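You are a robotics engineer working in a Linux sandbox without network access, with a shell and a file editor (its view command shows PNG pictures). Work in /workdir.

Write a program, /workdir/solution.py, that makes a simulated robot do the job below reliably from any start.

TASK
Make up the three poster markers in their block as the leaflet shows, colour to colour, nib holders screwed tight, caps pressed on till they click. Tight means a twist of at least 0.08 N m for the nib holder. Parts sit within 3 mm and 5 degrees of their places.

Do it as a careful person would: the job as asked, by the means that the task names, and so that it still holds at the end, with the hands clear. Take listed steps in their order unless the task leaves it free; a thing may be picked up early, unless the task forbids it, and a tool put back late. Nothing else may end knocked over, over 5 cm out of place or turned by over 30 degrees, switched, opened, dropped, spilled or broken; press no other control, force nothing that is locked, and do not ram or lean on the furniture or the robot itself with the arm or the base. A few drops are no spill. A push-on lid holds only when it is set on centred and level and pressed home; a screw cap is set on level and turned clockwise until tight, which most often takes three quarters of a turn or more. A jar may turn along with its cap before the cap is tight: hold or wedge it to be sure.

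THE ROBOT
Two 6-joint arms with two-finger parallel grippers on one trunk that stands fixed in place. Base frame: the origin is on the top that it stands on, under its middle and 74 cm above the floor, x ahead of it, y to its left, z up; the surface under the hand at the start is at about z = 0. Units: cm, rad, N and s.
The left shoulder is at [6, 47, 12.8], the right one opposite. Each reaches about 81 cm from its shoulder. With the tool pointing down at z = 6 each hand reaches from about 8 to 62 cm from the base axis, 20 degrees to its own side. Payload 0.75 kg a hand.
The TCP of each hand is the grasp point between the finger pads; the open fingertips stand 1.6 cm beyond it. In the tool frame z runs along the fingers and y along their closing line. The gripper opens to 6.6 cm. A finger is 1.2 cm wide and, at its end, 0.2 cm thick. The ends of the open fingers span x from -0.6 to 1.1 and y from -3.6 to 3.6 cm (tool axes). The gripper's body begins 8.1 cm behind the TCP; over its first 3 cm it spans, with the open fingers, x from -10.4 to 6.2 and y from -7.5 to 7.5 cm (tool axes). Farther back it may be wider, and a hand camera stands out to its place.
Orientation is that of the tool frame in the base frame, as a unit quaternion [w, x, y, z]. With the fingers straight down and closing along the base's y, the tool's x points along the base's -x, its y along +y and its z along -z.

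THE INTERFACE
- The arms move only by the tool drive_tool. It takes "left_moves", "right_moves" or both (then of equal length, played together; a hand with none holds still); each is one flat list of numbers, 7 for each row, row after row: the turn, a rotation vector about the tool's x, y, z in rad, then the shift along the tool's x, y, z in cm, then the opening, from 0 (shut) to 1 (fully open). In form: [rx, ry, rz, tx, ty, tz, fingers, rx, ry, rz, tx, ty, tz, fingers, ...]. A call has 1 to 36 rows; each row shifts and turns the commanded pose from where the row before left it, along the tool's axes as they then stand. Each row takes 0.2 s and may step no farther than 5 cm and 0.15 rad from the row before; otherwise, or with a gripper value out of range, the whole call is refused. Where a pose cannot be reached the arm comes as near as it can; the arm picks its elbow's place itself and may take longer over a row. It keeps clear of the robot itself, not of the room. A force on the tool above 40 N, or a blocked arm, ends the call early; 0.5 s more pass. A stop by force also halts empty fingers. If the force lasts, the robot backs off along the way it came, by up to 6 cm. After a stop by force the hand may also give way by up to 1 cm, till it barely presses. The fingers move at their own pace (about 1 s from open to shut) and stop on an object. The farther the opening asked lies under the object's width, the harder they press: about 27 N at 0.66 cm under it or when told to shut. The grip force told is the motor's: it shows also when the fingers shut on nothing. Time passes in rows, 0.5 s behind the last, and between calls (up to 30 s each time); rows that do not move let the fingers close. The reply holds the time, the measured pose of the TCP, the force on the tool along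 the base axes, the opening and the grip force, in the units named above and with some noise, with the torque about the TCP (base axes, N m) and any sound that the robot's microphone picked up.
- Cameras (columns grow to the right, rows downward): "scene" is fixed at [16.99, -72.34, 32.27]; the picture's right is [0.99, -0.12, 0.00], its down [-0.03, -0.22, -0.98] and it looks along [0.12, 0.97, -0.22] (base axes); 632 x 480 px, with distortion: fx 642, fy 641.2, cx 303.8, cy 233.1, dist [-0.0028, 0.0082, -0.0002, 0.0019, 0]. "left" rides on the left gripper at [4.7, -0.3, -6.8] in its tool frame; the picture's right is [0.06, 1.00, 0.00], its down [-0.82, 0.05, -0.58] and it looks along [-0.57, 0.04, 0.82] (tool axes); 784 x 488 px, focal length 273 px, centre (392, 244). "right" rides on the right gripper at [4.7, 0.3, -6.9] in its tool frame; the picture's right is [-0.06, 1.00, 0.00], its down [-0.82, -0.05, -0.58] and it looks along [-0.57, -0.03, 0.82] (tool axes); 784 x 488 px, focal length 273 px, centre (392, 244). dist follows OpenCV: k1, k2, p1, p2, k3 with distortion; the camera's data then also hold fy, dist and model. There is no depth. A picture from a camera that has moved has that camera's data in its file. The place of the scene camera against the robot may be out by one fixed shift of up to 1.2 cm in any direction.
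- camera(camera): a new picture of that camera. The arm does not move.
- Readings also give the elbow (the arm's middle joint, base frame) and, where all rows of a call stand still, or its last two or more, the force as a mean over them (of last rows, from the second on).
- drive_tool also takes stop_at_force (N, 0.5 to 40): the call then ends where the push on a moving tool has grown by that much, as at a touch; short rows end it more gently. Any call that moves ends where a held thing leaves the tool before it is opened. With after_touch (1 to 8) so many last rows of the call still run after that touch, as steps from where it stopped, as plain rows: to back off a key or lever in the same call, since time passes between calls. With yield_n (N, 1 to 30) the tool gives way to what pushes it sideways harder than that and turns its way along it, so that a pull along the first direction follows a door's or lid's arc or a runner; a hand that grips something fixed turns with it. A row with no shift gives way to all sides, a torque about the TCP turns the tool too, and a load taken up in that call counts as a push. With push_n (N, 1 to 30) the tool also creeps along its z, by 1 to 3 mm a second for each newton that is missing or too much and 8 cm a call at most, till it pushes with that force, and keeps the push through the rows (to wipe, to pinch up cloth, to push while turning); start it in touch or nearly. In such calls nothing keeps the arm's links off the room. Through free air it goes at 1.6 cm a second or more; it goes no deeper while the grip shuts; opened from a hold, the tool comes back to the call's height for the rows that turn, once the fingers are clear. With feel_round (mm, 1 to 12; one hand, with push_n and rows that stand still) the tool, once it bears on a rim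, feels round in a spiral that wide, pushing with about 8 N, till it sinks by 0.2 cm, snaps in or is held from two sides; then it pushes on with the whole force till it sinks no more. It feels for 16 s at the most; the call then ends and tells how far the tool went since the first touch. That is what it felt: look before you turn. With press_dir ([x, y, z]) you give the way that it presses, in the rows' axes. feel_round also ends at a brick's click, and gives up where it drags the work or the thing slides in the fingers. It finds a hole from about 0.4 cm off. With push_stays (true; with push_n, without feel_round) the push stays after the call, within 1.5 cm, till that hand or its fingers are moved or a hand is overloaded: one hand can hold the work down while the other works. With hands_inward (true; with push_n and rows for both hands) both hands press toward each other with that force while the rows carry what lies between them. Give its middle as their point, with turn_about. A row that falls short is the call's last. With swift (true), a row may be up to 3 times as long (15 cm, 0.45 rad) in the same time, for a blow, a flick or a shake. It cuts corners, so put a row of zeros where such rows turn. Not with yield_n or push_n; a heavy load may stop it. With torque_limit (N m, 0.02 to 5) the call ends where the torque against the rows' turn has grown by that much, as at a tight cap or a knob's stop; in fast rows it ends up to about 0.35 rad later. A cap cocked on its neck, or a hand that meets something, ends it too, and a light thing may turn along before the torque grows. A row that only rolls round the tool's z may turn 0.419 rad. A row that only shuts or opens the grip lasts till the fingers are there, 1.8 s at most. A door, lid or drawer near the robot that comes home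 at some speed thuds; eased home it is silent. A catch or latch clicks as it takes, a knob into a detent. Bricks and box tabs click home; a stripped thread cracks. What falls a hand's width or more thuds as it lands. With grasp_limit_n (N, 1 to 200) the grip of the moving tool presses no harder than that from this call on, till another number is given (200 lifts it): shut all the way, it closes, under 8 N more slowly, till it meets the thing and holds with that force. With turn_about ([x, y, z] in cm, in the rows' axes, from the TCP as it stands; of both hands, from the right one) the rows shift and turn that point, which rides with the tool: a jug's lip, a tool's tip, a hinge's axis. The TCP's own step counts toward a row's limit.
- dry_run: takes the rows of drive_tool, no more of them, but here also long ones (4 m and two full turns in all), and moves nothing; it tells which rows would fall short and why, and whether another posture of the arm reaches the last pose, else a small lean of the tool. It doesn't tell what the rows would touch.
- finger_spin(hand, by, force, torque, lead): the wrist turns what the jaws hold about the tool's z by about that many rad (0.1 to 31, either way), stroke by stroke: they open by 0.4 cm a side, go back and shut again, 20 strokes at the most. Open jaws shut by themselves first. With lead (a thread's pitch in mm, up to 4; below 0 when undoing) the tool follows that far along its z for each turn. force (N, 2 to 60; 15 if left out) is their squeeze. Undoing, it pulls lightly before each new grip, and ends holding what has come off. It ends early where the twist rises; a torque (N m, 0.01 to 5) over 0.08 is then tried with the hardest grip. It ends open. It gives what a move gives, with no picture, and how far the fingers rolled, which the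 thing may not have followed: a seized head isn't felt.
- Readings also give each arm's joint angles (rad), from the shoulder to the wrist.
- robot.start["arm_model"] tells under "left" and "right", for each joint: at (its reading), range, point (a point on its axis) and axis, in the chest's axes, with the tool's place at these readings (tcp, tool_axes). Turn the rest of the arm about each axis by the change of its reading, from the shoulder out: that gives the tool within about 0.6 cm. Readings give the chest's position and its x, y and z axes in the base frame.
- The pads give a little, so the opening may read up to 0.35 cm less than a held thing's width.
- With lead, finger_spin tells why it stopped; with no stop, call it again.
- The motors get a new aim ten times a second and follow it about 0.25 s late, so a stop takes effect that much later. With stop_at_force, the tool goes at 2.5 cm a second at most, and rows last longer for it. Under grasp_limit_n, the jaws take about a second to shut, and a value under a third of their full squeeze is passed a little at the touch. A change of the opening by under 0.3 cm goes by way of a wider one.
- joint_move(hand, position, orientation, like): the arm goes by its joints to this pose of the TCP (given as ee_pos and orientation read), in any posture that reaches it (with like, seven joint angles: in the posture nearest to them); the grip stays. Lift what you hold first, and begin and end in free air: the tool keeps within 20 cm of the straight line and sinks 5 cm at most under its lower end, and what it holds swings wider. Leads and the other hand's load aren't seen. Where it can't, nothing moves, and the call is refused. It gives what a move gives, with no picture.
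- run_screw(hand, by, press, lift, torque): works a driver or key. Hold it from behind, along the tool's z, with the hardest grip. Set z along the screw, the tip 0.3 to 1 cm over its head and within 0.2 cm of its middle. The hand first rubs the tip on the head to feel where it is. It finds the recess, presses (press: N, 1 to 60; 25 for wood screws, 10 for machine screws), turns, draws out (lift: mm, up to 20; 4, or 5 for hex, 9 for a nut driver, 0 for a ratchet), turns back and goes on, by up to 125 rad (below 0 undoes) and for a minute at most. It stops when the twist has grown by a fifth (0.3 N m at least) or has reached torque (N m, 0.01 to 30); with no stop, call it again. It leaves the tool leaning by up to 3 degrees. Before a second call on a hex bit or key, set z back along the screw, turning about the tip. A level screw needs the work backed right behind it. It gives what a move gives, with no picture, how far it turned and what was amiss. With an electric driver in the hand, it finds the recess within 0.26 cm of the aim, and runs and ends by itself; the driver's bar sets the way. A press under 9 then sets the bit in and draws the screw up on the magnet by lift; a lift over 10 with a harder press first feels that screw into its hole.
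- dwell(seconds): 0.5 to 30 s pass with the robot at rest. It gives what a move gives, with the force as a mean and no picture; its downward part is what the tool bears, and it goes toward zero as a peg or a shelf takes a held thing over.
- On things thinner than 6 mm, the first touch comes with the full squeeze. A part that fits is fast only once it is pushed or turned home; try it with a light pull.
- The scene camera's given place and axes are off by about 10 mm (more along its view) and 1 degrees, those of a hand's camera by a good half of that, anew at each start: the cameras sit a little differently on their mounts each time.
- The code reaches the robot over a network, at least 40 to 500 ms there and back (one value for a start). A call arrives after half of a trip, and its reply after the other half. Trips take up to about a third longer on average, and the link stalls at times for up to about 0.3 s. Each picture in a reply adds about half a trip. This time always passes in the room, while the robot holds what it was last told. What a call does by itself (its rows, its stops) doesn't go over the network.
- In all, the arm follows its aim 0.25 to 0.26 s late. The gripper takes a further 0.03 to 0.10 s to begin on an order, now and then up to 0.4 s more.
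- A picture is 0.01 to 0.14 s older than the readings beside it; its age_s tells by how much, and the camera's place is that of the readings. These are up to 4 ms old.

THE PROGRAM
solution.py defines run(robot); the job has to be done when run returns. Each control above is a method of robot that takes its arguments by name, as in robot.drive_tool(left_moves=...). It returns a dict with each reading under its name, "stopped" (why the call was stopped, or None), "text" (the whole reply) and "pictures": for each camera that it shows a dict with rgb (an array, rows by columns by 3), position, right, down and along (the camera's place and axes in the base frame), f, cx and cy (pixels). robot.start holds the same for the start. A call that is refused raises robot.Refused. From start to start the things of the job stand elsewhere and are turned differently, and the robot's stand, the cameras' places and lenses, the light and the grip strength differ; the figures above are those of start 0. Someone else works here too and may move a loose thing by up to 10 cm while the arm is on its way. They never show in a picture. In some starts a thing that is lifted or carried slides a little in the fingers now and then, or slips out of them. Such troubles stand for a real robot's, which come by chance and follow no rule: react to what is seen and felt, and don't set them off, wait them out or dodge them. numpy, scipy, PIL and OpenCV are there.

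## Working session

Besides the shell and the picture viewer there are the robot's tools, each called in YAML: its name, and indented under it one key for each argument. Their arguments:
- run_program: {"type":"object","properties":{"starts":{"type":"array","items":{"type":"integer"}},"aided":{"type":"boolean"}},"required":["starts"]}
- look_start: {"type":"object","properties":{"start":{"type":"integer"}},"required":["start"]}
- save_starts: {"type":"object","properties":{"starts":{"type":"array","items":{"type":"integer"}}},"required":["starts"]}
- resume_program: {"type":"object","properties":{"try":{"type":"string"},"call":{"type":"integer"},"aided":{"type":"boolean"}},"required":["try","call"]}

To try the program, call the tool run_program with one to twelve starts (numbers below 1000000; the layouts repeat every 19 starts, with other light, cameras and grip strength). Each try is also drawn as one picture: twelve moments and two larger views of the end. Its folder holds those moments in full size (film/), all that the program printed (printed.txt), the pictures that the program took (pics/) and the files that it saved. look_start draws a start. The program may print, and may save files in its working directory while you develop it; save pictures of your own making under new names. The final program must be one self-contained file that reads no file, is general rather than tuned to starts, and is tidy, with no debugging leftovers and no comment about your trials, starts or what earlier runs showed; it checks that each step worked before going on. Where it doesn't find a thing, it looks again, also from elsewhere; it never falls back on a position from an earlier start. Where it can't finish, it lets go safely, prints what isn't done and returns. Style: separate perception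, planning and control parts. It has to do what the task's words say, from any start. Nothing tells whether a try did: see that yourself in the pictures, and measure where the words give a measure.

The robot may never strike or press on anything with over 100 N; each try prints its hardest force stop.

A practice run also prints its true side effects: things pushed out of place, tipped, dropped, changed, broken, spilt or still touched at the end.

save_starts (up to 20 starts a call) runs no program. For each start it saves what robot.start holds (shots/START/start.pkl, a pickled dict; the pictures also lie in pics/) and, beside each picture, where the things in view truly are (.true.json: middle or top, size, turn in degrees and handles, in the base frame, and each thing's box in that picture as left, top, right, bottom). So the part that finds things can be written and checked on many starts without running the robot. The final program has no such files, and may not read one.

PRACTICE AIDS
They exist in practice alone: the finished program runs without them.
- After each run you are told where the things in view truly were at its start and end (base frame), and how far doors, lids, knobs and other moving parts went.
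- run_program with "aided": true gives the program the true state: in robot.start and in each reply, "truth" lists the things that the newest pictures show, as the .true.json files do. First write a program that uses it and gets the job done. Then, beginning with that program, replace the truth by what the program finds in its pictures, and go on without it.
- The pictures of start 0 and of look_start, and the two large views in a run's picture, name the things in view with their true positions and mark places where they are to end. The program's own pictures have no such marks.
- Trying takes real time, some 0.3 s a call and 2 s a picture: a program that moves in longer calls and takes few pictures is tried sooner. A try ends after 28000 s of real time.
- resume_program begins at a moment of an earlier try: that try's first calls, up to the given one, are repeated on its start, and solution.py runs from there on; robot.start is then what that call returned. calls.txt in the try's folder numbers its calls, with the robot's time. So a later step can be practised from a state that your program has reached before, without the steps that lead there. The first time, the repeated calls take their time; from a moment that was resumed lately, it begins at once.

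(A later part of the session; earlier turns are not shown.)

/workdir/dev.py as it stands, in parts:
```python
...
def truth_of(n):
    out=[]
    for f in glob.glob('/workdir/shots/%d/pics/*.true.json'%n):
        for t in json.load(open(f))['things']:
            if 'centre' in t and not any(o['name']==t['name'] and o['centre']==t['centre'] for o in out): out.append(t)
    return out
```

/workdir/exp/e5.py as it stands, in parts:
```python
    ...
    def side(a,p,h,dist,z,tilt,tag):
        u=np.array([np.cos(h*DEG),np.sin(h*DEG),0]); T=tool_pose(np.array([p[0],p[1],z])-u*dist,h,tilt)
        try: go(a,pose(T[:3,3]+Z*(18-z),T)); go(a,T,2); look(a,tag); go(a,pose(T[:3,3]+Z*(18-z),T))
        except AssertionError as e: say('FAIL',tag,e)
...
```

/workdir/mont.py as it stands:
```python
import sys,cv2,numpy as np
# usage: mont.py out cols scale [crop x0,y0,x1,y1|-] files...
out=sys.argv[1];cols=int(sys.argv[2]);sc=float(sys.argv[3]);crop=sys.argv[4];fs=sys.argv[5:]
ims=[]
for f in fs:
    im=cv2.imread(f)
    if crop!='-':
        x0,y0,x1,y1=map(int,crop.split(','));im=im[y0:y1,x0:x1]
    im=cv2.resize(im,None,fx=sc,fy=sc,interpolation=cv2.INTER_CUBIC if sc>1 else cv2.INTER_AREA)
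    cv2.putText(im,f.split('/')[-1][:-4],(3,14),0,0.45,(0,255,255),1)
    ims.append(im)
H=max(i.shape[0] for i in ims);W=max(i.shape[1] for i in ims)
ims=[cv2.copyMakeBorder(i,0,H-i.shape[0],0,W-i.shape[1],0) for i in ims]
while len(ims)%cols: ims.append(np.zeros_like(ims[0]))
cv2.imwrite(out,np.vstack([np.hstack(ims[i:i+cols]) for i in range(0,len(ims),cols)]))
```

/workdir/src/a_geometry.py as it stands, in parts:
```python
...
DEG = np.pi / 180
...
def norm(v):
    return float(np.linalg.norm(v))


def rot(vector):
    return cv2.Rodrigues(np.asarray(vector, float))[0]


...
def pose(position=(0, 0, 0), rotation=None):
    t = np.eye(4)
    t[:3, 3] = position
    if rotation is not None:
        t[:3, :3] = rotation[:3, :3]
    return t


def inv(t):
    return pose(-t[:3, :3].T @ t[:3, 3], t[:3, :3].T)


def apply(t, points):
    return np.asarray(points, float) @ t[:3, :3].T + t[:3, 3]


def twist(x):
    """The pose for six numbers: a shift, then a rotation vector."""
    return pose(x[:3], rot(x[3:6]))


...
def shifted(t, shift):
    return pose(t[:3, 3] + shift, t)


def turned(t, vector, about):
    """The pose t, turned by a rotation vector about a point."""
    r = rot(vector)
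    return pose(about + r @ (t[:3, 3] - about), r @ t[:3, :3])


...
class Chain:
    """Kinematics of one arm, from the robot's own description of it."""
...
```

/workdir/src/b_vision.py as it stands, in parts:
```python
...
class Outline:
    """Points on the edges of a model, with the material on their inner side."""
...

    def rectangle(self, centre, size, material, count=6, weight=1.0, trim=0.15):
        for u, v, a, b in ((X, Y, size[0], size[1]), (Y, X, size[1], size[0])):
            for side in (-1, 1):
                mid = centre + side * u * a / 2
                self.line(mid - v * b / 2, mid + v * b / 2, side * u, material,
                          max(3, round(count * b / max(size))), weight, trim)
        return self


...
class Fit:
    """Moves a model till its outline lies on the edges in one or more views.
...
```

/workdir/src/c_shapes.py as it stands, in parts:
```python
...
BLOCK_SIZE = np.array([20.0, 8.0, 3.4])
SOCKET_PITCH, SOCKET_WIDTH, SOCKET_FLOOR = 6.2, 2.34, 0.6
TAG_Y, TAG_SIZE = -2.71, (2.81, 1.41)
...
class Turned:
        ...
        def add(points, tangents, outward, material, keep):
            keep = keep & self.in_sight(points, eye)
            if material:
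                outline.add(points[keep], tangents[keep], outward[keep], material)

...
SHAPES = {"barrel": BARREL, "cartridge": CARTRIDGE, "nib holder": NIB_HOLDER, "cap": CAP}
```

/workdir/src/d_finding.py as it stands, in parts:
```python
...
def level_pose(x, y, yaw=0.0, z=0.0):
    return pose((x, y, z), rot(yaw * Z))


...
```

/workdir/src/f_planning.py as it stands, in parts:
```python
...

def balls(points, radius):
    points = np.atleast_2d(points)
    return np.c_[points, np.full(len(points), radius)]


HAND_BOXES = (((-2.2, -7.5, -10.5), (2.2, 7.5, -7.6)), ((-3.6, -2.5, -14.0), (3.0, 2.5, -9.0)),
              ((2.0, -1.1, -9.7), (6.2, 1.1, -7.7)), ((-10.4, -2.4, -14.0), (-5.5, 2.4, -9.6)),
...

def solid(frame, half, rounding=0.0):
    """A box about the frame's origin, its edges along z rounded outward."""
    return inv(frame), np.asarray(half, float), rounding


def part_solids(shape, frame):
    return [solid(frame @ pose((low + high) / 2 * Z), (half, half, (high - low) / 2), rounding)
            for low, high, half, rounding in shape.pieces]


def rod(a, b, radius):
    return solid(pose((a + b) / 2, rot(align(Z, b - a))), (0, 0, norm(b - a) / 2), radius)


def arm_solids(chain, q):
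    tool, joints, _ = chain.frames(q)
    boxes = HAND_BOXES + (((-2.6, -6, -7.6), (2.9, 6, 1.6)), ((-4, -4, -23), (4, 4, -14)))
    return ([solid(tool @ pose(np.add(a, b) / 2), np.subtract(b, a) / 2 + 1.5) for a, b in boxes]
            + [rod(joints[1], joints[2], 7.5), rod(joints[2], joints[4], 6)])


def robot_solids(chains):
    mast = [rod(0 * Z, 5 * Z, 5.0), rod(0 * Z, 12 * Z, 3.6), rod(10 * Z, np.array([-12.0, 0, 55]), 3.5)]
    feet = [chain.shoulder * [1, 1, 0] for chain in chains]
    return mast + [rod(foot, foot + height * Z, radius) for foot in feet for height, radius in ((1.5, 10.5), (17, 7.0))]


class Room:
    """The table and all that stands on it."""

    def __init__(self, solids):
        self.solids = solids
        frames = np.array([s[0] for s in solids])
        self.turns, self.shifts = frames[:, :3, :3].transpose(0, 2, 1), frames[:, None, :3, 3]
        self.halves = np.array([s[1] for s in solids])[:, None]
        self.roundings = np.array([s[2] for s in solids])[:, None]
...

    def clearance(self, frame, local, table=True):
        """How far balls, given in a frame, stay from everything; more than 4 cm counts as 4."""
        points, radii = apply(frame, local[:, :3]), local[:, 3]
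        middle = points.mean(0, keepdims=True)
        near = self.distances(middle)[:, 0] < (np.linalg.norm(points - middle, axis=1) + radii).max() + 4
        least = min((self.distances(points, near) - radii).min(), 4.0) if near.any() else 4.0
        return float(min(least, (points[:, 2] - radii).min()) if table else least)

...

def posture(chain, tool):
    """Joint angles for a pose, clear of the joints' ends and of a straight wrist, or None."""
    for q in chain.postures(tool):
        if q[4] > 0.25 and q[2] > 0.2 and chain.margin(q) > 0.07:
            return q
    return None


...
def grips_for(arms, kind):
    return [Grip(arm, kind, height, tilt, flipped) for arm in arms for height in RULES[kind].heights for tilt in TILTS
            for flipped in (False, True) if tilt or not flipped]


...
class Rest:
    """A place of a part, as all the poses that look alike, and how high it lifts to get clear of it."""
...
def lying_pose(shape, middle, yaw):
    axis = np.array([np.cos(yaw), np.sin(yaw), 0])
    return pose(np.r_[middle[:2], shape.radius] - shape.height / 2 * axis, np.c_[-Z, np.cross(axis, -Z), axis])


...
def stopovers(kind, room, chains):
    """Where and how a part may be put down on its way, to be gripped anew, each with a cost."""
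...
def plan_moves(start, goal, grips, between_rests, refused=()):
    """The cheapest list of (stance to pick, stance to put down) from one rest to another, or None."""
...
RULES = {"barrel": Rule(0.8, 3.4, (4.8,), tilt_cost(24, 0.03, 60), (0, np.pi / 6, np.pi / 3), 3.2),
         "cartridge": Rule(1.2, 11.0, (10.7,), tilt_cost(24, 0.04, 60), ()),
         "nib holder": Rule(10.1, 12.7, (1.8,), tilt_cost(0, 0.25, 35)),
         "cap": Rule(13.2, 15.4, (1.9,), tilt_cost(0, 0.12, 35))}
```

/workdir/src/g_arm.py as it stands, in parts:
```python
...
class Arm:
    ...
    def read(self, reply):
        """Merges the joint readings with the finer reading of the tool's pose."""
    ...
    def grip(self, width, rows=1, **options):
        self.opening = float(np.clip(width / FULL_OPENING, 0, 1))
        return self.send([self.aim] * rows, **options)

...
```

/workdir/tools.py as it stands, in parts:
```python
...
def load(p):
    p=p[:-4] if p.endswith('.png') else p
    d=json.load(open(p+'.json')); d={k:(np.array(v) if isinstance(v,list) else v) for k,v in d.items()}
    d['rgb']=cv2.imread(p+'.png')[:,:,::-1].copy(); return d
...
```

View /workdir/start0/pics/000_scene.png

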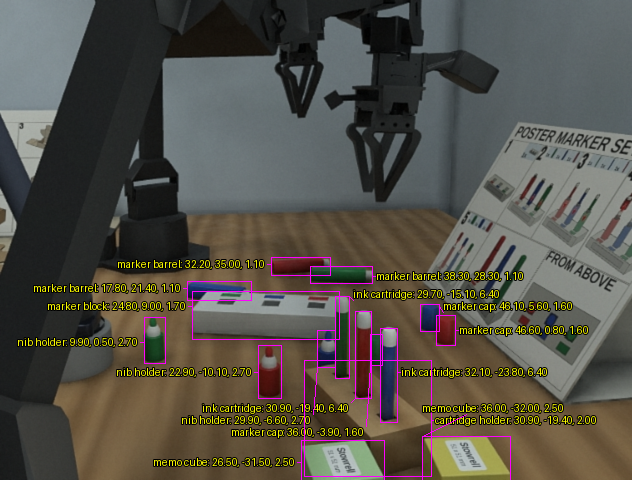

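```bash
cd /workdir && cat > exp/p1.py <<'EOF'
exec(open('/workdir/dev.py').read())
import time
for n in (0,8):
    T=truth_of(n)
    for t in T: print(t)
EOF
./py exp/p1.py | cut -c1-260; cat exp/t4.py exp/t3.py
```

```text
{'name': 'marker block', 'centre': [24.8, 9.0, 1.7], 'size': [20.0, 8.0, 3.4], 'yaw': 165.0, 'tilt': 0, 'foot_top_z': [0.0, 3.4], 'box': [192, 291, 339, 339]}
{'name': 'marker barrel', 'centre': [32.2, 35.0, 1.1], 'size': [2.2, 2.2, 10.2], 'yaw': -85.0, 'tilt': 90, 'foot_top_z': [0.0, 2.2], 'box': [271, 257, 330, 275]}
{'name': 'ink cartridge', 'centre': [30.9, -19.4, 6.4], 'size': [1.3, 1.3, 11.5], 'yaw': -75.0, 'tilt': 0, 'foot_top_z': [0.6, 12.1], 'box': [355, 311, 371, 398]}
{'name': 'marker barrel', 'centre': [17.8, 21.4, 1.1], 'size': [2.2, 2.2, 10.2], 'yaw': -116.0, 'tilt': 90, 'foot_top_z': [0.0, 2.2], 'box': [187, 281, 251, 300]}
{'name': 'ink cartridge', 'centre': [32.1, -23.8, 6.4], 'size': [1.3, 1.3, 11.5], 'yaw': -75.0, 'tilt': 0, 'foot_top_z': [0.6, 12.1], 'box': [380, 328, 397, 422]}
{'name': 'marker barrel', 'centre': [38.3, 28.3, 1.1], 'size': [2.2, 2.2, 10.2], 'yaw': -104.0, 'tilt': 90, 'foot_top_z': [0.0, 2.2], 'box': [310, 266, 372, 283]}
{'name': 'ink cartridge', 'centre': [29.7, -15.1, 6.4], 'size': [1.3, 1.3, 11.5], 'yaw': -75.0, 'tilt': 0, 'foot_top_z': [0.6, 12.1], 'box': [335, 296, 349, 378]}
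{'name': 'nib holder', 'centre': [22.9, -10.1, 2.7], 'size': [2.4, 2.4, 5.3], 'yaw': -55.0, 'tilt': 0, 'foot_top_z': [0.0, 5.3], 'box': [258, 345, 281, 398]}
{'name': 'marker cap', 'centre': [46.6, 0.8, 1.6], 'size': [2.3, 2.2, 3.2], 'yaw': 56.0, 'tilt': 0, 'foot_top_z': [0.0, 3.2], 'box': [436, 315, 455, 345]}
{'name': 'nib holder', 'centre': [29.9, -6.6, 2.7], 'size': [2.4, 2.4, 5.3], 'yaw': 134.0, 'tilt': 0, 'foot_top_z': [0.0, 5.3], 'box': [317, 330, 335, 367]}
{'name': 'marker cap', 'centre': [46.1, 5.6, 1.6], 'size': [2.3, 2.2, 3.2], 'yaw': 71.0, 'tilt': 0, 'foot_top_z': [0.0, 3.2], 'box': [420, 304, 439, 331]}
{'name': 'nib holder', 'centre': [9.9, 0.5, 2.7], 'size': [2.4, 2.4, 5.3], 'yaw': 100.0, 'tilt': 0, 'foot_top_z': [0.0, 5.3], 'box': [144, 317, 165, 363]}
{'name': 'marker cap', 'centre': [36.0, -3.9, 1.6], 'size': [2.3, 2.2, 3.2], 'yaw': -21.0, 'tilt': 0, 'foot_top_z': [0.0, 3.2], 'box': [370, 334, 382, 365]}
{'name': 'cartridge holder', 'centre': [30.9, -19.4, 2.0], 'size': [14.0, 6.0, 4.0], 'yaw': -75.0, 'tilt': 0, 'foot_top_z': [0.0, 4.0], 'box': [304, 360, 431, 476]}
{'name': 'memo cube', 'centre': [36.0, -32.0, 2.5], 'size': [5.1, 5.1, 5.0], 'yaw': -94.0, 'tilt': 0, 'foot_top_z': [0.0, 5.0], 'box': [422, 436, 510, 482]}
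{'name': 'memo cube', 'centre': [26.5, -31.5, 2.5], 'size': [5.1, 5.1, 5.0], 'yaw': -87.0, 'tilt': 0, 'foot_top_z': [0.0, 5.0], 'box': [301, 440, 384, 482]}
{'name': 'marker block', 'centre': [39.3, 9.0, 1.7], 'size': [20.0, 8.0, 3.4], 'yaw': -4.0, 'tilt': 0, 'foot_top_z': [0.0, 3.4], 'box': [222, 166, 310, 259]}
{'name': 'marker barrel', 'centre': [19.2, 31.5, 1.1], 'size': [2.2, 2.2, 10.2], 'yaw': -81.0, 'tilt': 90, 'foot_top_z': [0.0, 2.2], 'box': [247, 346, 295, 381]}
{'name': 'ink cartridge', 'centre': [32.7, -17.5, 6.4], 'size': [1.3, 1.3, 11.5], 'yaw': -63.0, 'tilt': 0, 'foot_top_z': [0.6, 12.1], 'box': [360, 108, 369, 134]}
{'name': 'marker barrel', 'centre': [35.4, 17.7, 1.1], 'size': [2.2, 2.2, 10.2], 'yaw': -77.0, 'tilt': 90, 'foot_top_z': [0.0, 2.2], 'box': [248, 251, 273, 272]}
{'name': 'ink cartridge', 'centre': [34.7, -21.5, 6.4], 'size': [1.3, 1.3, 11.5], 'yaw': -63.0, 'tilt': 0, 'foot_top_z': [0.6, 12.1], 'box': [364, 89, 372, 113]}
{'name': 'marker barrel', 'centre': [33.6, 26.5, 1.1], 'size': [2.2, 2.2, 10.2], 'yaw': -90.0, 'tilt': 90, 'foot_top_z': [0.0, 2.2], 'box': [240, 299, 250, 316]}
{'name': 'ink cartridge', 'centre': [30.6, -13.5, 6.4], 'size': [1.3, 1.3, 11.5], 'yaw': -63.0, 'tilt': 0, 'foot_top_z': [0.6, 12.1], 'box': [357, 128, 365, 153]}
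{'name': 'nib holder', 'centre': [43.2, -11.4, 2.7], 'size': [2.4, 2.4, 5.3], 'yaw': -92.0, 'tilt': 0, 'foot_top_z': [0.0, 5.3], 'box': [299, 124, 310, 140]}
{'name': 'marker cap', 'centre': [21.5, -13.2, 1.6], 'size': [2.3, 2.2, 3.2], 'yaw': 87.0, 'tilt': 0, 'foot_top_z': [0.0, 3.2], 'box': [389, 172, 401, 189]}
{'name': 'nib holder', 'centre': [17.9, 21.4, 2.7], 'size': [2.4, 2.4, 5.3], 'yaw': -101.0, 'tilt': 0, 'foot_top_z': [0.0, 5.3], 'box': [300, 314, 313, 331]}
{'name': 'marker cap', 'centre': [16.4, -4.3, 1.6], 'size': [2.3, 2.2, 3.2], 'yaw': 166.0, 'tilt': 0, 'foot_top_z': [0.0, 3.2], 'box': [385, 219, 397, 235]}
{'name': 'nib holder', 'centre': [45.0, -1.3, 2.7], 'size': [2.4, 2.4, 5.3], 'yaw': 92.0, 'tilt': 0, 'foot_top_z': [0.0, 5.3], 'box': [262, 152, 275, 170]}
{'name': 'marker cap', 'centre': [22.6, 0.5, 1.6], 'size': [2.3, 2.2, 3.2], 'yaw': 114.0, 'tilt': 0, 'foot_top_z': [0.0, 3.2], 'box': [345, 219, 357, 236]}
{'name': 'cartridge holder', 'centre': [32.7, -17.5, 2.0], 'size': [14.0, 6.0, 4.0], 'yaw': -63.0, 'tilt': 0, 'foot_top_z': [0.0, 4.0], 'box': [343, 101, 382, 172]}
{'name': 'memo cube', 'centre': [36.0, -32.0, 2.5], 'size': [5.1, 5.1, 5.0], 'yaw': -94.0, 'tilt': 0, 'foot_top_z': [0.0, 5.0], 'box': [372, 63, 407, 100]}
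{'name': 'memo cube', 'centre': [26.5, -31.5, 2.5], 'size': [5.1, 5.1, 5.0], 'yaw': -87.0, 'tilt': 0, 'foot_top_z': [0.0, 5.0], 'box': [407, 83, 443, 124]}
from dev import *
s=pickle.load(open('/workdir/shots/7/start.pkl','rb'))
exec(open('exp/e9.py').read())
for side,sg in (('left',1),('right',-1)):
    c=Chain(s['arm_model'][side],np.array(s['chest position'])); print(home_posture(c))
    for x,y,z,az,t in SURVEY: print(posture(c,tool_pose((x,y*sg,z),az*sg*DEG,t*DEG)))
for n in range(19):
    s=pickle.load(open('/workdir/shots/%d/start.pkl'%n,'rb')); print(s['left_ee_pos'],s['right_ee_pos'],end=' | ')
from dev import *
st,pics,log=loadrun('runs/011_start26')
ims=[]
for n in (7,9,14,16):
    lf=[t for t in truth_of(n) if t['name']=='marker leaflet'][0]; print(lf)
    s=pickle.load(open('shots/%d/start.pkl'%n,'rb')); p=s['pictures']['scene']; v=View(p,camera_pose(p))
    T=level_pose(*lf['centre'][:2],lf['yaw']*DEG)
    o=Outline()
    for a,b in (((-21,-9.65,0),(21,-9.65,0)),((-21,-9.65,0),(-21,5.6,26.5)),((21,-9.65,0),(21,5.6,26.5)),((-21,5.6,26.5),(21,5.6,26.5)),((-21,-9.65,0),(-21,9.65,0)),((21,-9.65,0),(21,9.65,0))): o.line(a,b,Z,'white',30,trim=0)
    ims.append(overlay(v,[(o,T)],(0,0,632,300),s=1,gain=1.3))
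sheet(ims,'view/m.png',2)
```

```bash
cd /workdir && cat >> dev.py <<'EOF'
def survey_dir(layout): return glob.glob('/workdir/runs/01[456]*start%d'%(38+layout))[0]
def all_truth(layout):
    out=truth_of(layout)
    D=pickle.load(open(survey_dir(layout)+'/rec.pkl','rb'))
    names={t['name'] for t in out}
    for r in [D['start']]+[e[2] for e in D['log']]:
        for t in r.get('truth') or []:
            if 'centre' in t and not any(o['name']==t['name'] and norm(np.subtract(o['centre'],t['centre']))<.5 for o in out): out.append(t)
    return out
TRUE={'marker barrel':'barrel','ink cartridge':'cartridge','nib holder':'nib holder','marker cap':'cap'}
def true_frame(t):
    k=TRUE[t['name']]
    if t['tilt']>45: return lying_pose(SHAPES[k],t['centre'],(t['yaw']+90)*DEG)
    return level_pose(*t['centre'][:2],t['yaw']*DEG,t['centre'][2]-SHAPES[k].height/2)
EOF
cat > exp/p1.py <<'EOF'
exec(open('/workdir/dev.py').read())
from collections import Counter
for n in range(19):
    T=all_truth(n)
    print(n,dict(Counter(t['name'].split()[-1] for t in T)))
    for t in T:
        if t['name'] not in TRUE and t['name'] not in('marker block','cartridge holder','memo cube'): print('    ',t['name'],t['centre'],t['size'],t['yaw'])
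EOF
./py exp/p1.py | cut -c1-200
```

```text
0 {'block': 1, 'barrel': 3, 'cartridge': 3, 'holder': 4, 'cap': 3, 'cube': 4, 'leaflet': 1}
     marker leaflet [61.5, 4.2, 13.3] [42.0, 19.3, 26.5] -88.0
1 {'block': 1, 'barrel': 3, 'cartridge': 3, 'holder': 4, 'cap': 3, 'cube': 4, 'leaflet': 1}
     marker leaflet [59.6, 6.9, 13.3] [42.0, 19.3, 26.5] -81.0
2 {'block': 1, 'barrel': 3, 'cartridge': 3, 'holder': 4, 'cap': 3, 'cube': 4, 'leaflet': 1}
     marker leaflet [64.5, 3.4, 13.3] [42.0, 19.3, 26.5] -92.0
3 {'block': 1, 'barrel': 3, 'cartridge': 3, 'holder': 4, 'cap': 3, 'cube': 4, 'leaflet': 1}
     marker leaflet [58.9, 10.0, 13.3] [42.0, 19.3, 26.5] -91.0
4 {'block': 1, 'barrel': 3, 'cartridge': 3, 'holder': 4, 'cap': 3, 'cube': 4}
5 {'block': 1, 'barrel': 3, 'cartridge': 3, 'holder': 4, 'cap': 3, 'cube': 4}
6 {'block': 1, 'barrel': 3, 'cartridge': 3, 'holder': 4, 'cap': 3, 'cube': 4, 'base': 1, 'leaflet': 1, 'divider': 2}
     display base [29.5, -50.0, 1.8] [23.7, 10.5, 3.5] -90.0
     marker leaflet [63.2, 12.2, 13.3] [42.0, 19.3, 26.5] -95.0
     divider [41.6, -46.0, 2.3] [0.3, 7.0, 3.3] -90.0
     divider [41.6, -50.0, 2.3] [0.3, 7.0, 3.3] -90.0
7 {'block': 1, 'barrel': 3, 'cartridge': 3, 'holder': 4, 'cap': 3, 'leaflet': 1, 'cube': 4}
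     marker leaflet [51.9, 16.7, 13.3] [42.0, 19.3, 26.5] -95.0
8 {'block': 1, 'barrel': 3, 'cartridge': 3, 'holder': 4, 'cap': 3, 'cube': 4, 'leaflet': 1}
     marker leaflet [61.6, 8.7, 13.3] [42.0, 19.3, 26.5] -88.0
9 {'block': 1, 'barrel': 3, 'cartridge': 3, 'holder': 4, 'cap': 3, 'leaflet': 1, 'cube': 4, 'base': 1}
     marker leaflet [62.3, -2.1, 13.3] [42.0, 19.3, 26.5] -92.0
     display base [29.5, -55.0, 1.8] [23.7, 10.5, 3.5] -90.0
10 {'block': 1, 'barrel': 3, 'cartridge': 3, 'holder': 4, 'cap': 3, 'cube': 4}
11 {'block': 1, 'barrel': 3, 'cartridge': 3, 'holder': 4, 'cap': 3, 'leaflet': 1, 'cube': 4}
     marker leaflet [57.7, 0.2, 13.3] [42.0, 19.3, 26.5] -89.0
12 {'block': 1, 'barrel': 3, 'cartridge': 3, 'holder': 4, 'cap': 3, 'cube': 4, 'leaflet': 1}
     marker leaflet [54.8, 3.5, 13.3] [42.0, 19.3, 26.5] -101.0
13 {'block': 1, 'barrel': 3, 'cartridge': 3, 'holder': 4, 'cap': 3, 'cube': 4, 'divider': 1, 'base': 1}
     divider [36.6, -51.0, 2.3] [0.3, 7.0, 3.3] -90.0
     display base [24.5, -55.0, 1.8] [23.7, 10.5, 3.5] -90.0
14 {'block': 1, 'barrel': 3, 'cartridge': 3, 'holder': 4, 'cap': 3, 'cube': 4, 'leaflet': 1, 'divider': 1}
     marker leaflet [51.7, 16.0, 13.3] [42.0, 19.3, 26.5] -92.0
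     divider [36.6, -51.0, 2.3] [0.3, 7.0, 3.3] -90.0
15 {'block': 1, 'barrel': 3, 'cartridge': 3, 'holder': 4, 'cap': 3, 'cube': 4, 'leaflet': 1}
     marker leaflet [53.9, -0.6, 13.3] [42.0, 19.3, 26.5] -93.0
16 {'block': 1, 'barrel': 3, 'cartridge': 3, 'holder': 4, 'cap': 3, 'leaflet': 1, 'cube': 4}
     marker leaflet [55.1, -7.2, 13.3] [42.0, 19.3, 26.5] -99.0
17 {'block': 1, 'barrel': 3, 'cartridge': 3, 'holder': 4, 'cap': 3, 'cube': 4, 'leaflet': 1}
     marker leaflet [63.6, 5.3, 13.3] [42.0, 19.3, 26.5] -91.0
18 {'block': 1, 'barrel': 3, 'cartridge': 3, 'holder': 4, 'cap': 3, 'cube': 3, 'leaflet': 1}
     marker leaflet [61.6, -5.6, 13.3] [42.0, 19.3, 26.5] -83.0
```

```bash
cd /workdir && cat > exp/p2.py <<'EOF'
exec(open('/workdir/dev.py').read())
import time
class FakeArm:
    def __init__(s,st,side): s.side=side; s.chain=Chain(st['arm_model'][side],np.array(st['chest position']))
def leaflet_solid(t):
    F=level_pose(*t['centre'][:2],t['yaw']*DEG)@pose((0,-9.65,0),rot(-30*DEG*X))
    return solid(F@pose((0,1.0,15.3)),(21,1.0,15.3))
def fixed(T):
    out=[]
    for t in T:
        if t['name']=='marker leaflet': out.append(leaflet_solid(t))
        elif t['name'] not in TRUE: out.append(solid(level_pose(*t['centre'][:2],t['yaw']*DEG,t['centre'][2]),np.array(t['size'])/2))
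    return out
if __name__=='__main__':
  for n in map(int,sys.argv[1:]):
    st=pickle.load(open('/workdir/shots/%d/start.pkl'%n,'rb')); arms=[FakeArm(st,s) for s in ('left','right')]; chains=[a.chain for a in arms]
    T=all_truth(n); b=[t for t in T if t['name']=='marker block'][0]; B=level_pose(*b['centre'][:2],b['yaw']*DEG)
    parts=[[TRUE[t['name']],true_frame(t)] for t in T if t['name'] in TRUE]
    base=robot_solids(chains)+fixed(T); rng=np.random.default_rng(n)
    line='%2d '%n; t0=time.process_time()
    for kind in SHAPES:
        mine=[p for p in parts if p[0]==kind]; slots=list(rng.permutation([-1,0,1]))
        line+='\n   '+kind[:3]
        for p,slot in zip(mine,slots):
            room=Room(base+[s for o in parts if o is not p for s in part_solids(SHAPES[o[0]],o[1])])
            goal=B@pose((slot*SOCKET_PITCH,0,RULES[kind].foot))
            t1=time.process_time()
            cost,moves=plan_moves(Rest(kind,p[1],room,4.5 if kind=='cartridge' else 2.5),Rest(kind,goal,room,RULES[kind].mouth-RULES[kind].foot+1,True),grips_for(arms,kind),lambda:stopovers(kind,room,chains))
            line+=' | %.1f '%cost+(' > '.join('%s%d%s'%(a.grip.arm.side[0],a.grip.tilt,'f'*a.grip.flipped)+('' if b.part[2,2]>.5 else '_') for a,b in moves) if moves else 'NONE')+' (%.0fs)'%(time.process_time()-t1)
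            p[1]=goal
    print(line,flush=True)
EOF
(./py exp/p2.py 0 1 2 3 4 5 6 7 8 9 > view/p2a.txt 2>&1 &) ; timeout 560 ./py exp/p2.py 10 11 12 13 14 15 16 17 18 > view/p2b.txt 2>&1; sleep 5; cat view/p2a.txt view/p2b.txt
```

```text
 0 
   bar | 1.6 l52 (0s) | 4.8 l90_ > l52 (1s) | 4.3 l45f > r24 (1s)
   car | 3.0 r24 (1s) | 3.0 r24 (0s) | 3.0 r24 (0s)
   nib | 4.0 l12 > l0 (2s) | 1.7 l0 (1s) | 1.4 l0 (1s)
   cap | 2.5 l12 (1s) | 1.0 l0 (1s) | 2.5 l12 (1s)
 1 
   bar | 1.2 l52 (0s) | 5.0 l90_ > l52 (2s) | 1.3 l52 (0s)
   car | 3.0 r24 (1s) | inf NONE (1s) | 2.9 l24 (1s)
   nib | 1.3 l0 (2s) | 4.0 r0 > l0 (3s) | 4.0 r0 > l0 (1s)
   cap | 1.1 l0 (1s) | 1.4 l0 (1s) | 3.9 l24 (0s)
 2 
   bar | 1.6 l60 (0s) | 1.3 l52 (0s) | 1.5 l60 (0s)
   car | 3.0 r24 (1s) | 2.9 r24 (0s) | 3.0 r24 (1s)
   nib | 1.0 r0 (0s) | 4.0 l12 > l0 (2s) | 1.3 l0 (1s)
   cap | 1.2 r0 (0s) | 1.1 l0 (1s) | 2.5 r12 (1s)
 3 
   bar | 1.3 l52 (0s) | 1.6 l60 (0s) | 4.5 l90_ > l52 (1s)
   car | inf NONE (1s) | inf NONE (1s) | inf NONE (1s)
   nib | 1.0 l0 (1s) | 1.0 l0 (1s) | 1.3 l0 (1s)
   cap | 1.0 l0 (1s) | 3.9 l24 (0s) | 1.0 l0 (1s)
 4 
   bar | 1.3 l52 (0s) | 4.9 l90_ > r52 (1s) | 4.4 l45f > r24 (2s)
   car | 3.0 r24 (1s) | 2.9 r24 (0s) | 3.0 r24 (1s)
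   nib | 1.0 r0 (2s) | 4.0 l0 > r0 (5s) | 1.0 l0 (1s)
   cap | 1.0 r0 (1s) | 1.0 r0 (1s) | 1.0 r0 (1s)
 5 
   bar | 1.6 l60 (0s) | 1.3 l52 (0s) | 1.2 l52 (0s)
   car | 3.0 r24 (1s) | 3.0 r24 (1s) | 2.9 r24 (1s)
   nib | 1.1 r0 (1s) | 1.0 l0 (1s) | 1.0 l0 (1s)
   cap | 1.0 l0 (1s) | 2.5 l12 (1s) | 1.0 r0 (1s)
 6 
   bar | 1.2 l52 (0s) | 1.5 l60 (0s) | 1.3 l52 (0s)
   car | inf NONE (1s) | inf NONE (1s) | 3.0 l24 (1s)
   nib | 1.0 l0 (1s) | 1.0 l0 (1s) | 1.0 l0 (1s)
   cap | 1.0 l0 (1s) | 1.0 l0 (1s) | 1.0 l0 (1s)
 7 
   bar | 1.5 l60 (0s) | 3.8 l52 (0s) | 5.9 l60f > r24 (2s)
   car | 3.0 r24 (1s) | 2.9 r24 (1s) | 3.0 l24 (1s)
   nib | 1.0 l0 (1s) | 1.6 l0 (1s) | 1.0 r0 (1s)
   cap | 1.0 l0 (1s) | 1.0 r0 (1s) | 1.0 l0 (2s)
 8 
   bar | 1.4 l52 (0s) | 5.0 l60 (1s) | 1.4 l52 (0s)
   car | inf NONE (1s) | inf NONE (1s) | inf NONE (1s)
   nib | 4.5 r12 > l0 (4s) | 1.0 l0 (1s) | 4.0 l12 > l0 (3s)
   cap | 2.5 l12 (1s) | 1.0 l0 (1s) | 2.5 l12 (1s)
 9 
   bar | 1.3 l52 (0s) | 1.6 l60 (0s) | 1.4 l52 (0s)
   car | 3.0 l24 (1s) | 3.0 l24 (1s) | 3.0 l24 (1s)
   nib | 1.0 l0 (1s) | 1.0 l0 (1s) | 1.0 l0 (1s)
   cap | 1.0 l0 (1s) | 1.0 l0 (1s) | 1.0 l0 (1s)
10 
   bar | 1.3 l52 (0s) | 1.3 l52 (0s) | 1.3 l52 (0s)
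   car | 3.0 r24 (1s) | 3.0 r24 (0s) | 3.0 r24 (1s)
   nib | 1.0 l0 (1s) | 1.0 l0 (1s) | 1.0 r0 (1s)
   cap | 1.0 r0 (1s) | 2.7 r12 (0s) | 1.2 r0 (1s)
11 
   bar | 1.3 l52 (0s) | 4.2 l45f > r24 (1s) | 1.6 l60 (0s)
   car | 3.1 r24 (1s) | 3.5 r24 (0s) | 3.0 r24 (0s)
   nib | 4.0 r0 > l0 (2s) | 1.0 l0 (1s) | 1.0 l0 (1s)
   cap | 1.0 l0 (1s) | 4.0 r0 > l0 (2s) | 1.0 l0 (1s)
12 
   bar | 4.8 l90_ > l52 (0s) | 2.4 l60 (0s) | 3.6 l52 > r24 (1s)
   car | 3.0 r24 (0s) | 2.9 r24 (0s) | 2.9 r24 (1s)
   nib | 1.0 r0 (1s) | 1.0 l0 (1s) | 1.0 r0 (1s)
   cap | 1.0 r0 (1s) | 1.0 r0 (1s) | 1.0 r0 (1s)
13 
   bar | 1.3 l52 (0s) | 1.3 l52 (0s) | 1.4 l52 (0s)
   car | 2.9 l24 (1s) | 3.0 r24 (1s) | 2.9 l24 (1s)
   nib | 1.0 l0 (1s) | 4.0 r12 > l0 (2s) | 4.0 r12 > l0 (2s)
   cap | 1.3 l0 (1s) | 2.6 l12 (1s) | 2.5 l12 (1s)
14 
   bar | 1.7 l60 (0s) | 4.3 l45f > r24 (2s) | 4.7 l90_ > l52 (1s)
   car | inf NONE (1s) | inf NONE (1s) | 3.0 l24 (1s)
   nib | 1.0 l0 (1s) | 1.0 l0 (1s) | 1.0 l0 (1s)
   cap | 3.9 l24 (1s) | 4.1 r24 > l0 (3s) | 3.9 l24 (1s)
15 
   bar | 1.7 l60 (0s) | 6.0 l90_ > l52 (2s) | 1.7 l52 (0s)
   car | 3.0 r24 (1s) | inf NONE (1s) | 7.2 r24f (1s)
   nib | 1.0 l0 (1s) | 4.0 r0 > l0 (3s) | 1.0 l0 (1s)
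   cap | 1.0 l0 (1s) | 4.0 r0 > l0 (2s) | 2.8 l12 (1s)
16 
   bar | 1.3 l52 (0s) | 1.5 l60 (0s) | 1.8 l45 (0s)
   car | 3.0 r24 (1s) | 3.0 r24 (1s) | 2.9 l24 (1s)
   nib | 1.3 r0 (1s) | 1.0 l0 (2s) | 1.1 r0 (1s)
   cap | 1.1 l0 (2s) | 1.0 l0 (1s) | 1.0 r0 (1s)
17 
   bar | 1.2 l52 (0s) | 1.6 l60 (0s) | 1.3 l52 (0s)
   car | 3.0 r24 (1s) | 3.0 r24 (1s) | inf NONE (1s)
   nib | 1.0 l0 (1s) | 4.0 l0 > r0 (2s) | 4.0 r0 > l0 (4s)
   cap | 1.0 l0 (1s) | 1.0 r0 (1s) | 2.6 r12 (1s)
18 
   bar | 1.8 l60 (0s) | 3.7 l60 > r24 (3s) | 3.7 l60 > r24 (3s)
   car | 3.1 r24 (1s) | 3.0 r24 (1s) | 3.0 r24 (1s)
   nib | 4.1 r12 > r0 (2s) | 1.3 r0 (1s) | 1.0 r0 (1s)
   cap | 1.0 r0 (1s) | 1.0 r0 (1s) | 1.0 r0 (1s)
```

```bash
cd /workdir && ./py - <<'EOF'
import re
f=open('src/f_planning.py').read()
# move solids and Room to geometry
i=f.index('def balls(points, radius):'); j=f.index('HAND_BOXES = ')
balls=f[i:j]; f=f[:i]+f[j:]
i=f.index('def solid(frame'); j=f.index('def part_solids'); solid=f[i:j]; f=f[:i]+f[j:]
i=f.index('def part_solids'); j=f.index('def rod('); ps=f[i:j]; f=f[:i]+f[j:]
i=f.index('def rod('); j=f.index('def arm_solids'); rod=f[i:j]; f=f[:i]+f[j:]
i=f.index('class Room:'); j=f.index('def posture('); room=f[i:j]; f=f[:i]+f[j:]
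room=room.replace('''    def clearance(self, frame, local''','''    def hides(self, points, eye, margin=0.1):
        """Which points lie in or behind a solid, seen from the eye."""
        start = points @ self.turns + self.shifts
        way = eye[None] @ self.turns + self.shifts - start + 1e-9
        half = self.halves + self.roundings[..., None] * [1, 1, 0] + margin
        a, b = (-half - start) / way, (half - start) / way
        enter, leave = np.minimum(a, b).max(-1), np.maximum(a, b).min(-1)
        return ((enter < leave) & (leave > 0) & (enter < 1)).any(0)

    def clearance(self, frame, local''')
open('src/f_planning.py','w').write(f)
g=open('src/a_geometry.py').read()
g=g.rstrip('\n')+'\n\n\n'+balls+solid+rod+room.rstrip('\n')+'\n'
open('src/a_geometry.py','w').write(g)
c=open('src/c_shapes.py').read()
c=c.rstrip('\n')+'\n\n\n'+ps.rstrip('\n')+'\n'
open('src/c_shapes.py','w').write(c)
b=open('src/b_vision.py').read()
b=b.replace('''    def rectangle(self, centre''','''    def without(self, hidden):
        """The outline less the points for which hidden(points) holds."""
        outline = Outline()
        if self.parts:
            ends = np.cumsum([len(part[0]) for part in self.parts])
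            shown = np.split(~hidden(np.vstack([part[0] for part in self.parts])), ends[:-1])
            for (points, tangents, outward, material, weight), keep in zip(self.parts, shown):
                outline.add(points[keep], tangents[keep], outward[keep], material, weight)
        return outline

    def include(self, other, frame):
        """Adds another outline, whose frame is given in this one's."""
        for points, tangents, outward, material, weight in other.parts:
            self.add(apply(frame, points), tangents @ frame[:3, :3].T, outward @ frame[:3, :3].T, material, weight)
        return self

    def rectangle(self, centre''')
open('src/b_vision.py','w').write(b)
EOF
cat > src/e_scene.py <<'EOF'


# ======================================================================
# Perception: what stands where
# ======================================================================

class Part:
    """One piece of a marker; its frame has its origin at the foot and z along its axis."""

    def __init__(self, kind, colour, frame):
        self.kind, self.colour, self.frame, self.shape = kind, colour, frame, SHAPES[kind]
        self.placed = False

    def __str__(self):
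        return f"{self.colour} {self.kind}"

    @property
    def middle(self):
        return apply(self.frame, self.shape.height / 2 * Z)

    def solids(self):
        return part_solids(self.shape, self.frame)

    def outline(self, view, room):
        """The edges that a view can show of the part, in the part's frame."""
        eye = view.camera[:3, 3]
        return self.shape.outline(apply(inv(self.frame), eye), self.colour).without(
            lambda points: room.hides(apply(self.frame, points), eye))


class Scene:
    """The block, the parts and the other things on the table."""

    def __init__(self, fixed):
        self.fixed, self.clutter = fixed, []
        self.block, self.holder = None, None
        self.slots, self.parts = {}, {}

    def room(self, *without, block=True):
        solids = self.fixed + self.clutter
        if self.block is not None and block:
            solids = solids + [solid(self.block @ pose(BLOCK_SIZE[2] / 2 * Z), BLOCK_SIZE / 2)]
        if self.holder is not None:
            solids = solids + [solid(self.holder @ pose(HOLDER_SIZE[2] / 2 * Z), HOLDER_SIZE / 2)]
        return Room(solids + [s for part in self.parts.values() if part not in without for s in part.solids()])

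    def marker(self, colour):
        """The parts of one colour that are in their places, from the barrel up."""
        return [part for kind in SHAPES for part in [self.parts.get((kind, colour))] if part and part.placed]

    def empty_slots(self):
        return [slot for colour, slot in self.slots.items() if not self.marker(colour)]

    def socket(self, colour):
        return self.block @ pose((self.slots[colour] * SOCKET_PITCH, 0, SOCKET_FLOOR))

    def move_block(self, block):
        for part in self.parts.values():
            if part.placed:
                part.frame = block @ inv(self.block) @ part.frame
        self.block = block


def fit_loose(view, part, room, reaches=(14, 10, 6, 4, 2), stray=0.8):
    """Fits a part that rests on the table or in the holder."""
    frame, middle, outline = part.frame, part.middle, part.outline(view, room)
    lean = 0.025 if part.kind == "cartridge" and frame[2, 2] > 0.5 else 0.008
    return Fit([(view, view.hidden)], lambda x: shifted(turned(frame, x[3:], middle), x[:3]), lambda eye, k: outline,
               [stray, stray, 0.2, lean, lean, 0.15], reaches)


def fit_held(view, part, tool, grasp, reaches=(14, 10, 6, 4, 2)):
    """Fits a part between the fingers; grasp is its last known pose in the tool frame."""
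    return Fit([(view, view.hidden)], lambda x: tool @ twist(x) @ grasp, lambda eye, k: part.shape.outline(eye, part.colour),
               [0.3, 0.05, 0.3, 0.04, 0.1, 0.04], reaches)


def fit_marker(view, scene, colour, hidden, room, reaches=(12, 8, 5, 3, 2)):
    """Fits the barrel of a marker, which may lean in its socket."""
    barrel = scene.marker(colour)[0]
    outline, top = barrel.outline(view, room), pose(barrel.shape.height * Z)
    return Fit([(view, hidden)], lambda x: barrel.frame @ top @ twist(x) @ inv(top), lambda eye, k: outline,
               [0.5, 0.5, 0.3, 0.025, 0.025, 0.04], reaches)
EOF
sed -i 's/SOCKET_PITCH, SOCKET_WIDTH, SOCKET_FLOOR = 6.2, 2.34, 0.6/SOCKET_PITCH, SOCKET_WIDTH, SOCKET_FLOOR = 6.2, 2.34, 0.8\nHOLDER_SIZE = np.array([14.0, 6.0, 4.0])\nHOLDER_PITCH, HOLDER_FLOOR = 4.5, 0.6/' src/c_shapes.py
./py -c "
exec(open('/workdir/dev.py').read()); print('ok')"; tail -5 runs/011_start26/calls.txt | cut -c1-200; ls runs; grep -n "feel_round" -A0 runs/011_start26/calls.txt | cut -c1-300; grep -n "sank\|after\|open" runs/011_start26/log.txt | cut -c1-420 | head
```

```text
ok
39 89.5 s drive_tool
40 89.8 s camera
41 92.4 s drive_tool
42 92.7 s camera
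43 98.0 s drive_tool
002_start0
003_start15
003_start2
003_start26
003_start7
004_start7
005_start7
006_start7
007_start26
008_start26
009_start26
010_start26
011_start26
012_start26
013_start26
014_start38
014_start39
015_start40
015_start41
015_start42
015_start43
015_start44
015_start45
015_start46
015_start47
015_start48
016_start49
016_start50
016_start51
016_start52
016_start53
016_start54
016_start55
016_start56
22:left go 0 [35.53 27.76  5.43] err [0.1  0.06 4.35] [-0.13  0.53 -0.69] play [0.12 0.75 0.54 0.24 0.33 0.35] F [-5.4  2.4 -4.1] stopped in row 4 (left hand): the force on the tool passed its limit at 40 N (the readings are from after the stop); the commanded pose is now the measured one
38:the left tool went since the first touch: [-0.52, -0.16, -2.14] | stops so far: 1, the hardest at 40 N | stopped in row 4 (left hand): it sank and bears again, or is held from two sides; the commanded pose is now the measured one
39:after [-0.02 -0.68 -1.85] [-2.18 -2.65 -0.33] F [ 1.4 -1.8 -0.8] w 2.08
41:after [-0.02 -0.69 -1.91] [-3.05 -2.52 -0.21] F [ 1.4 -1.8 -0.8] w 2.08
43:open [-0.04 -0.69 -1.92] [-3.04 -2.5  -0.22] F [-0.4  0.3 -1.1] w 3.58
```

```bash
cd /workdir && ls runs/015_start40/pics | grep png | tr '\n' ' '; ./py mont.py view/m.png 3 0.62 - $(ls runs/015_start45/pics/*.png | grep -v 000_ | head -12)
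```

```text
000_left.png 000_right.png 000_scene.png 004_left.png 006_left.png 009_left.png 011_left.png 014_left.png 016_left.png 019_left.png 023_right.png 025_right.png 028_right.png 030_right.png 033_right.png 035_right.png 038_right.png 
```

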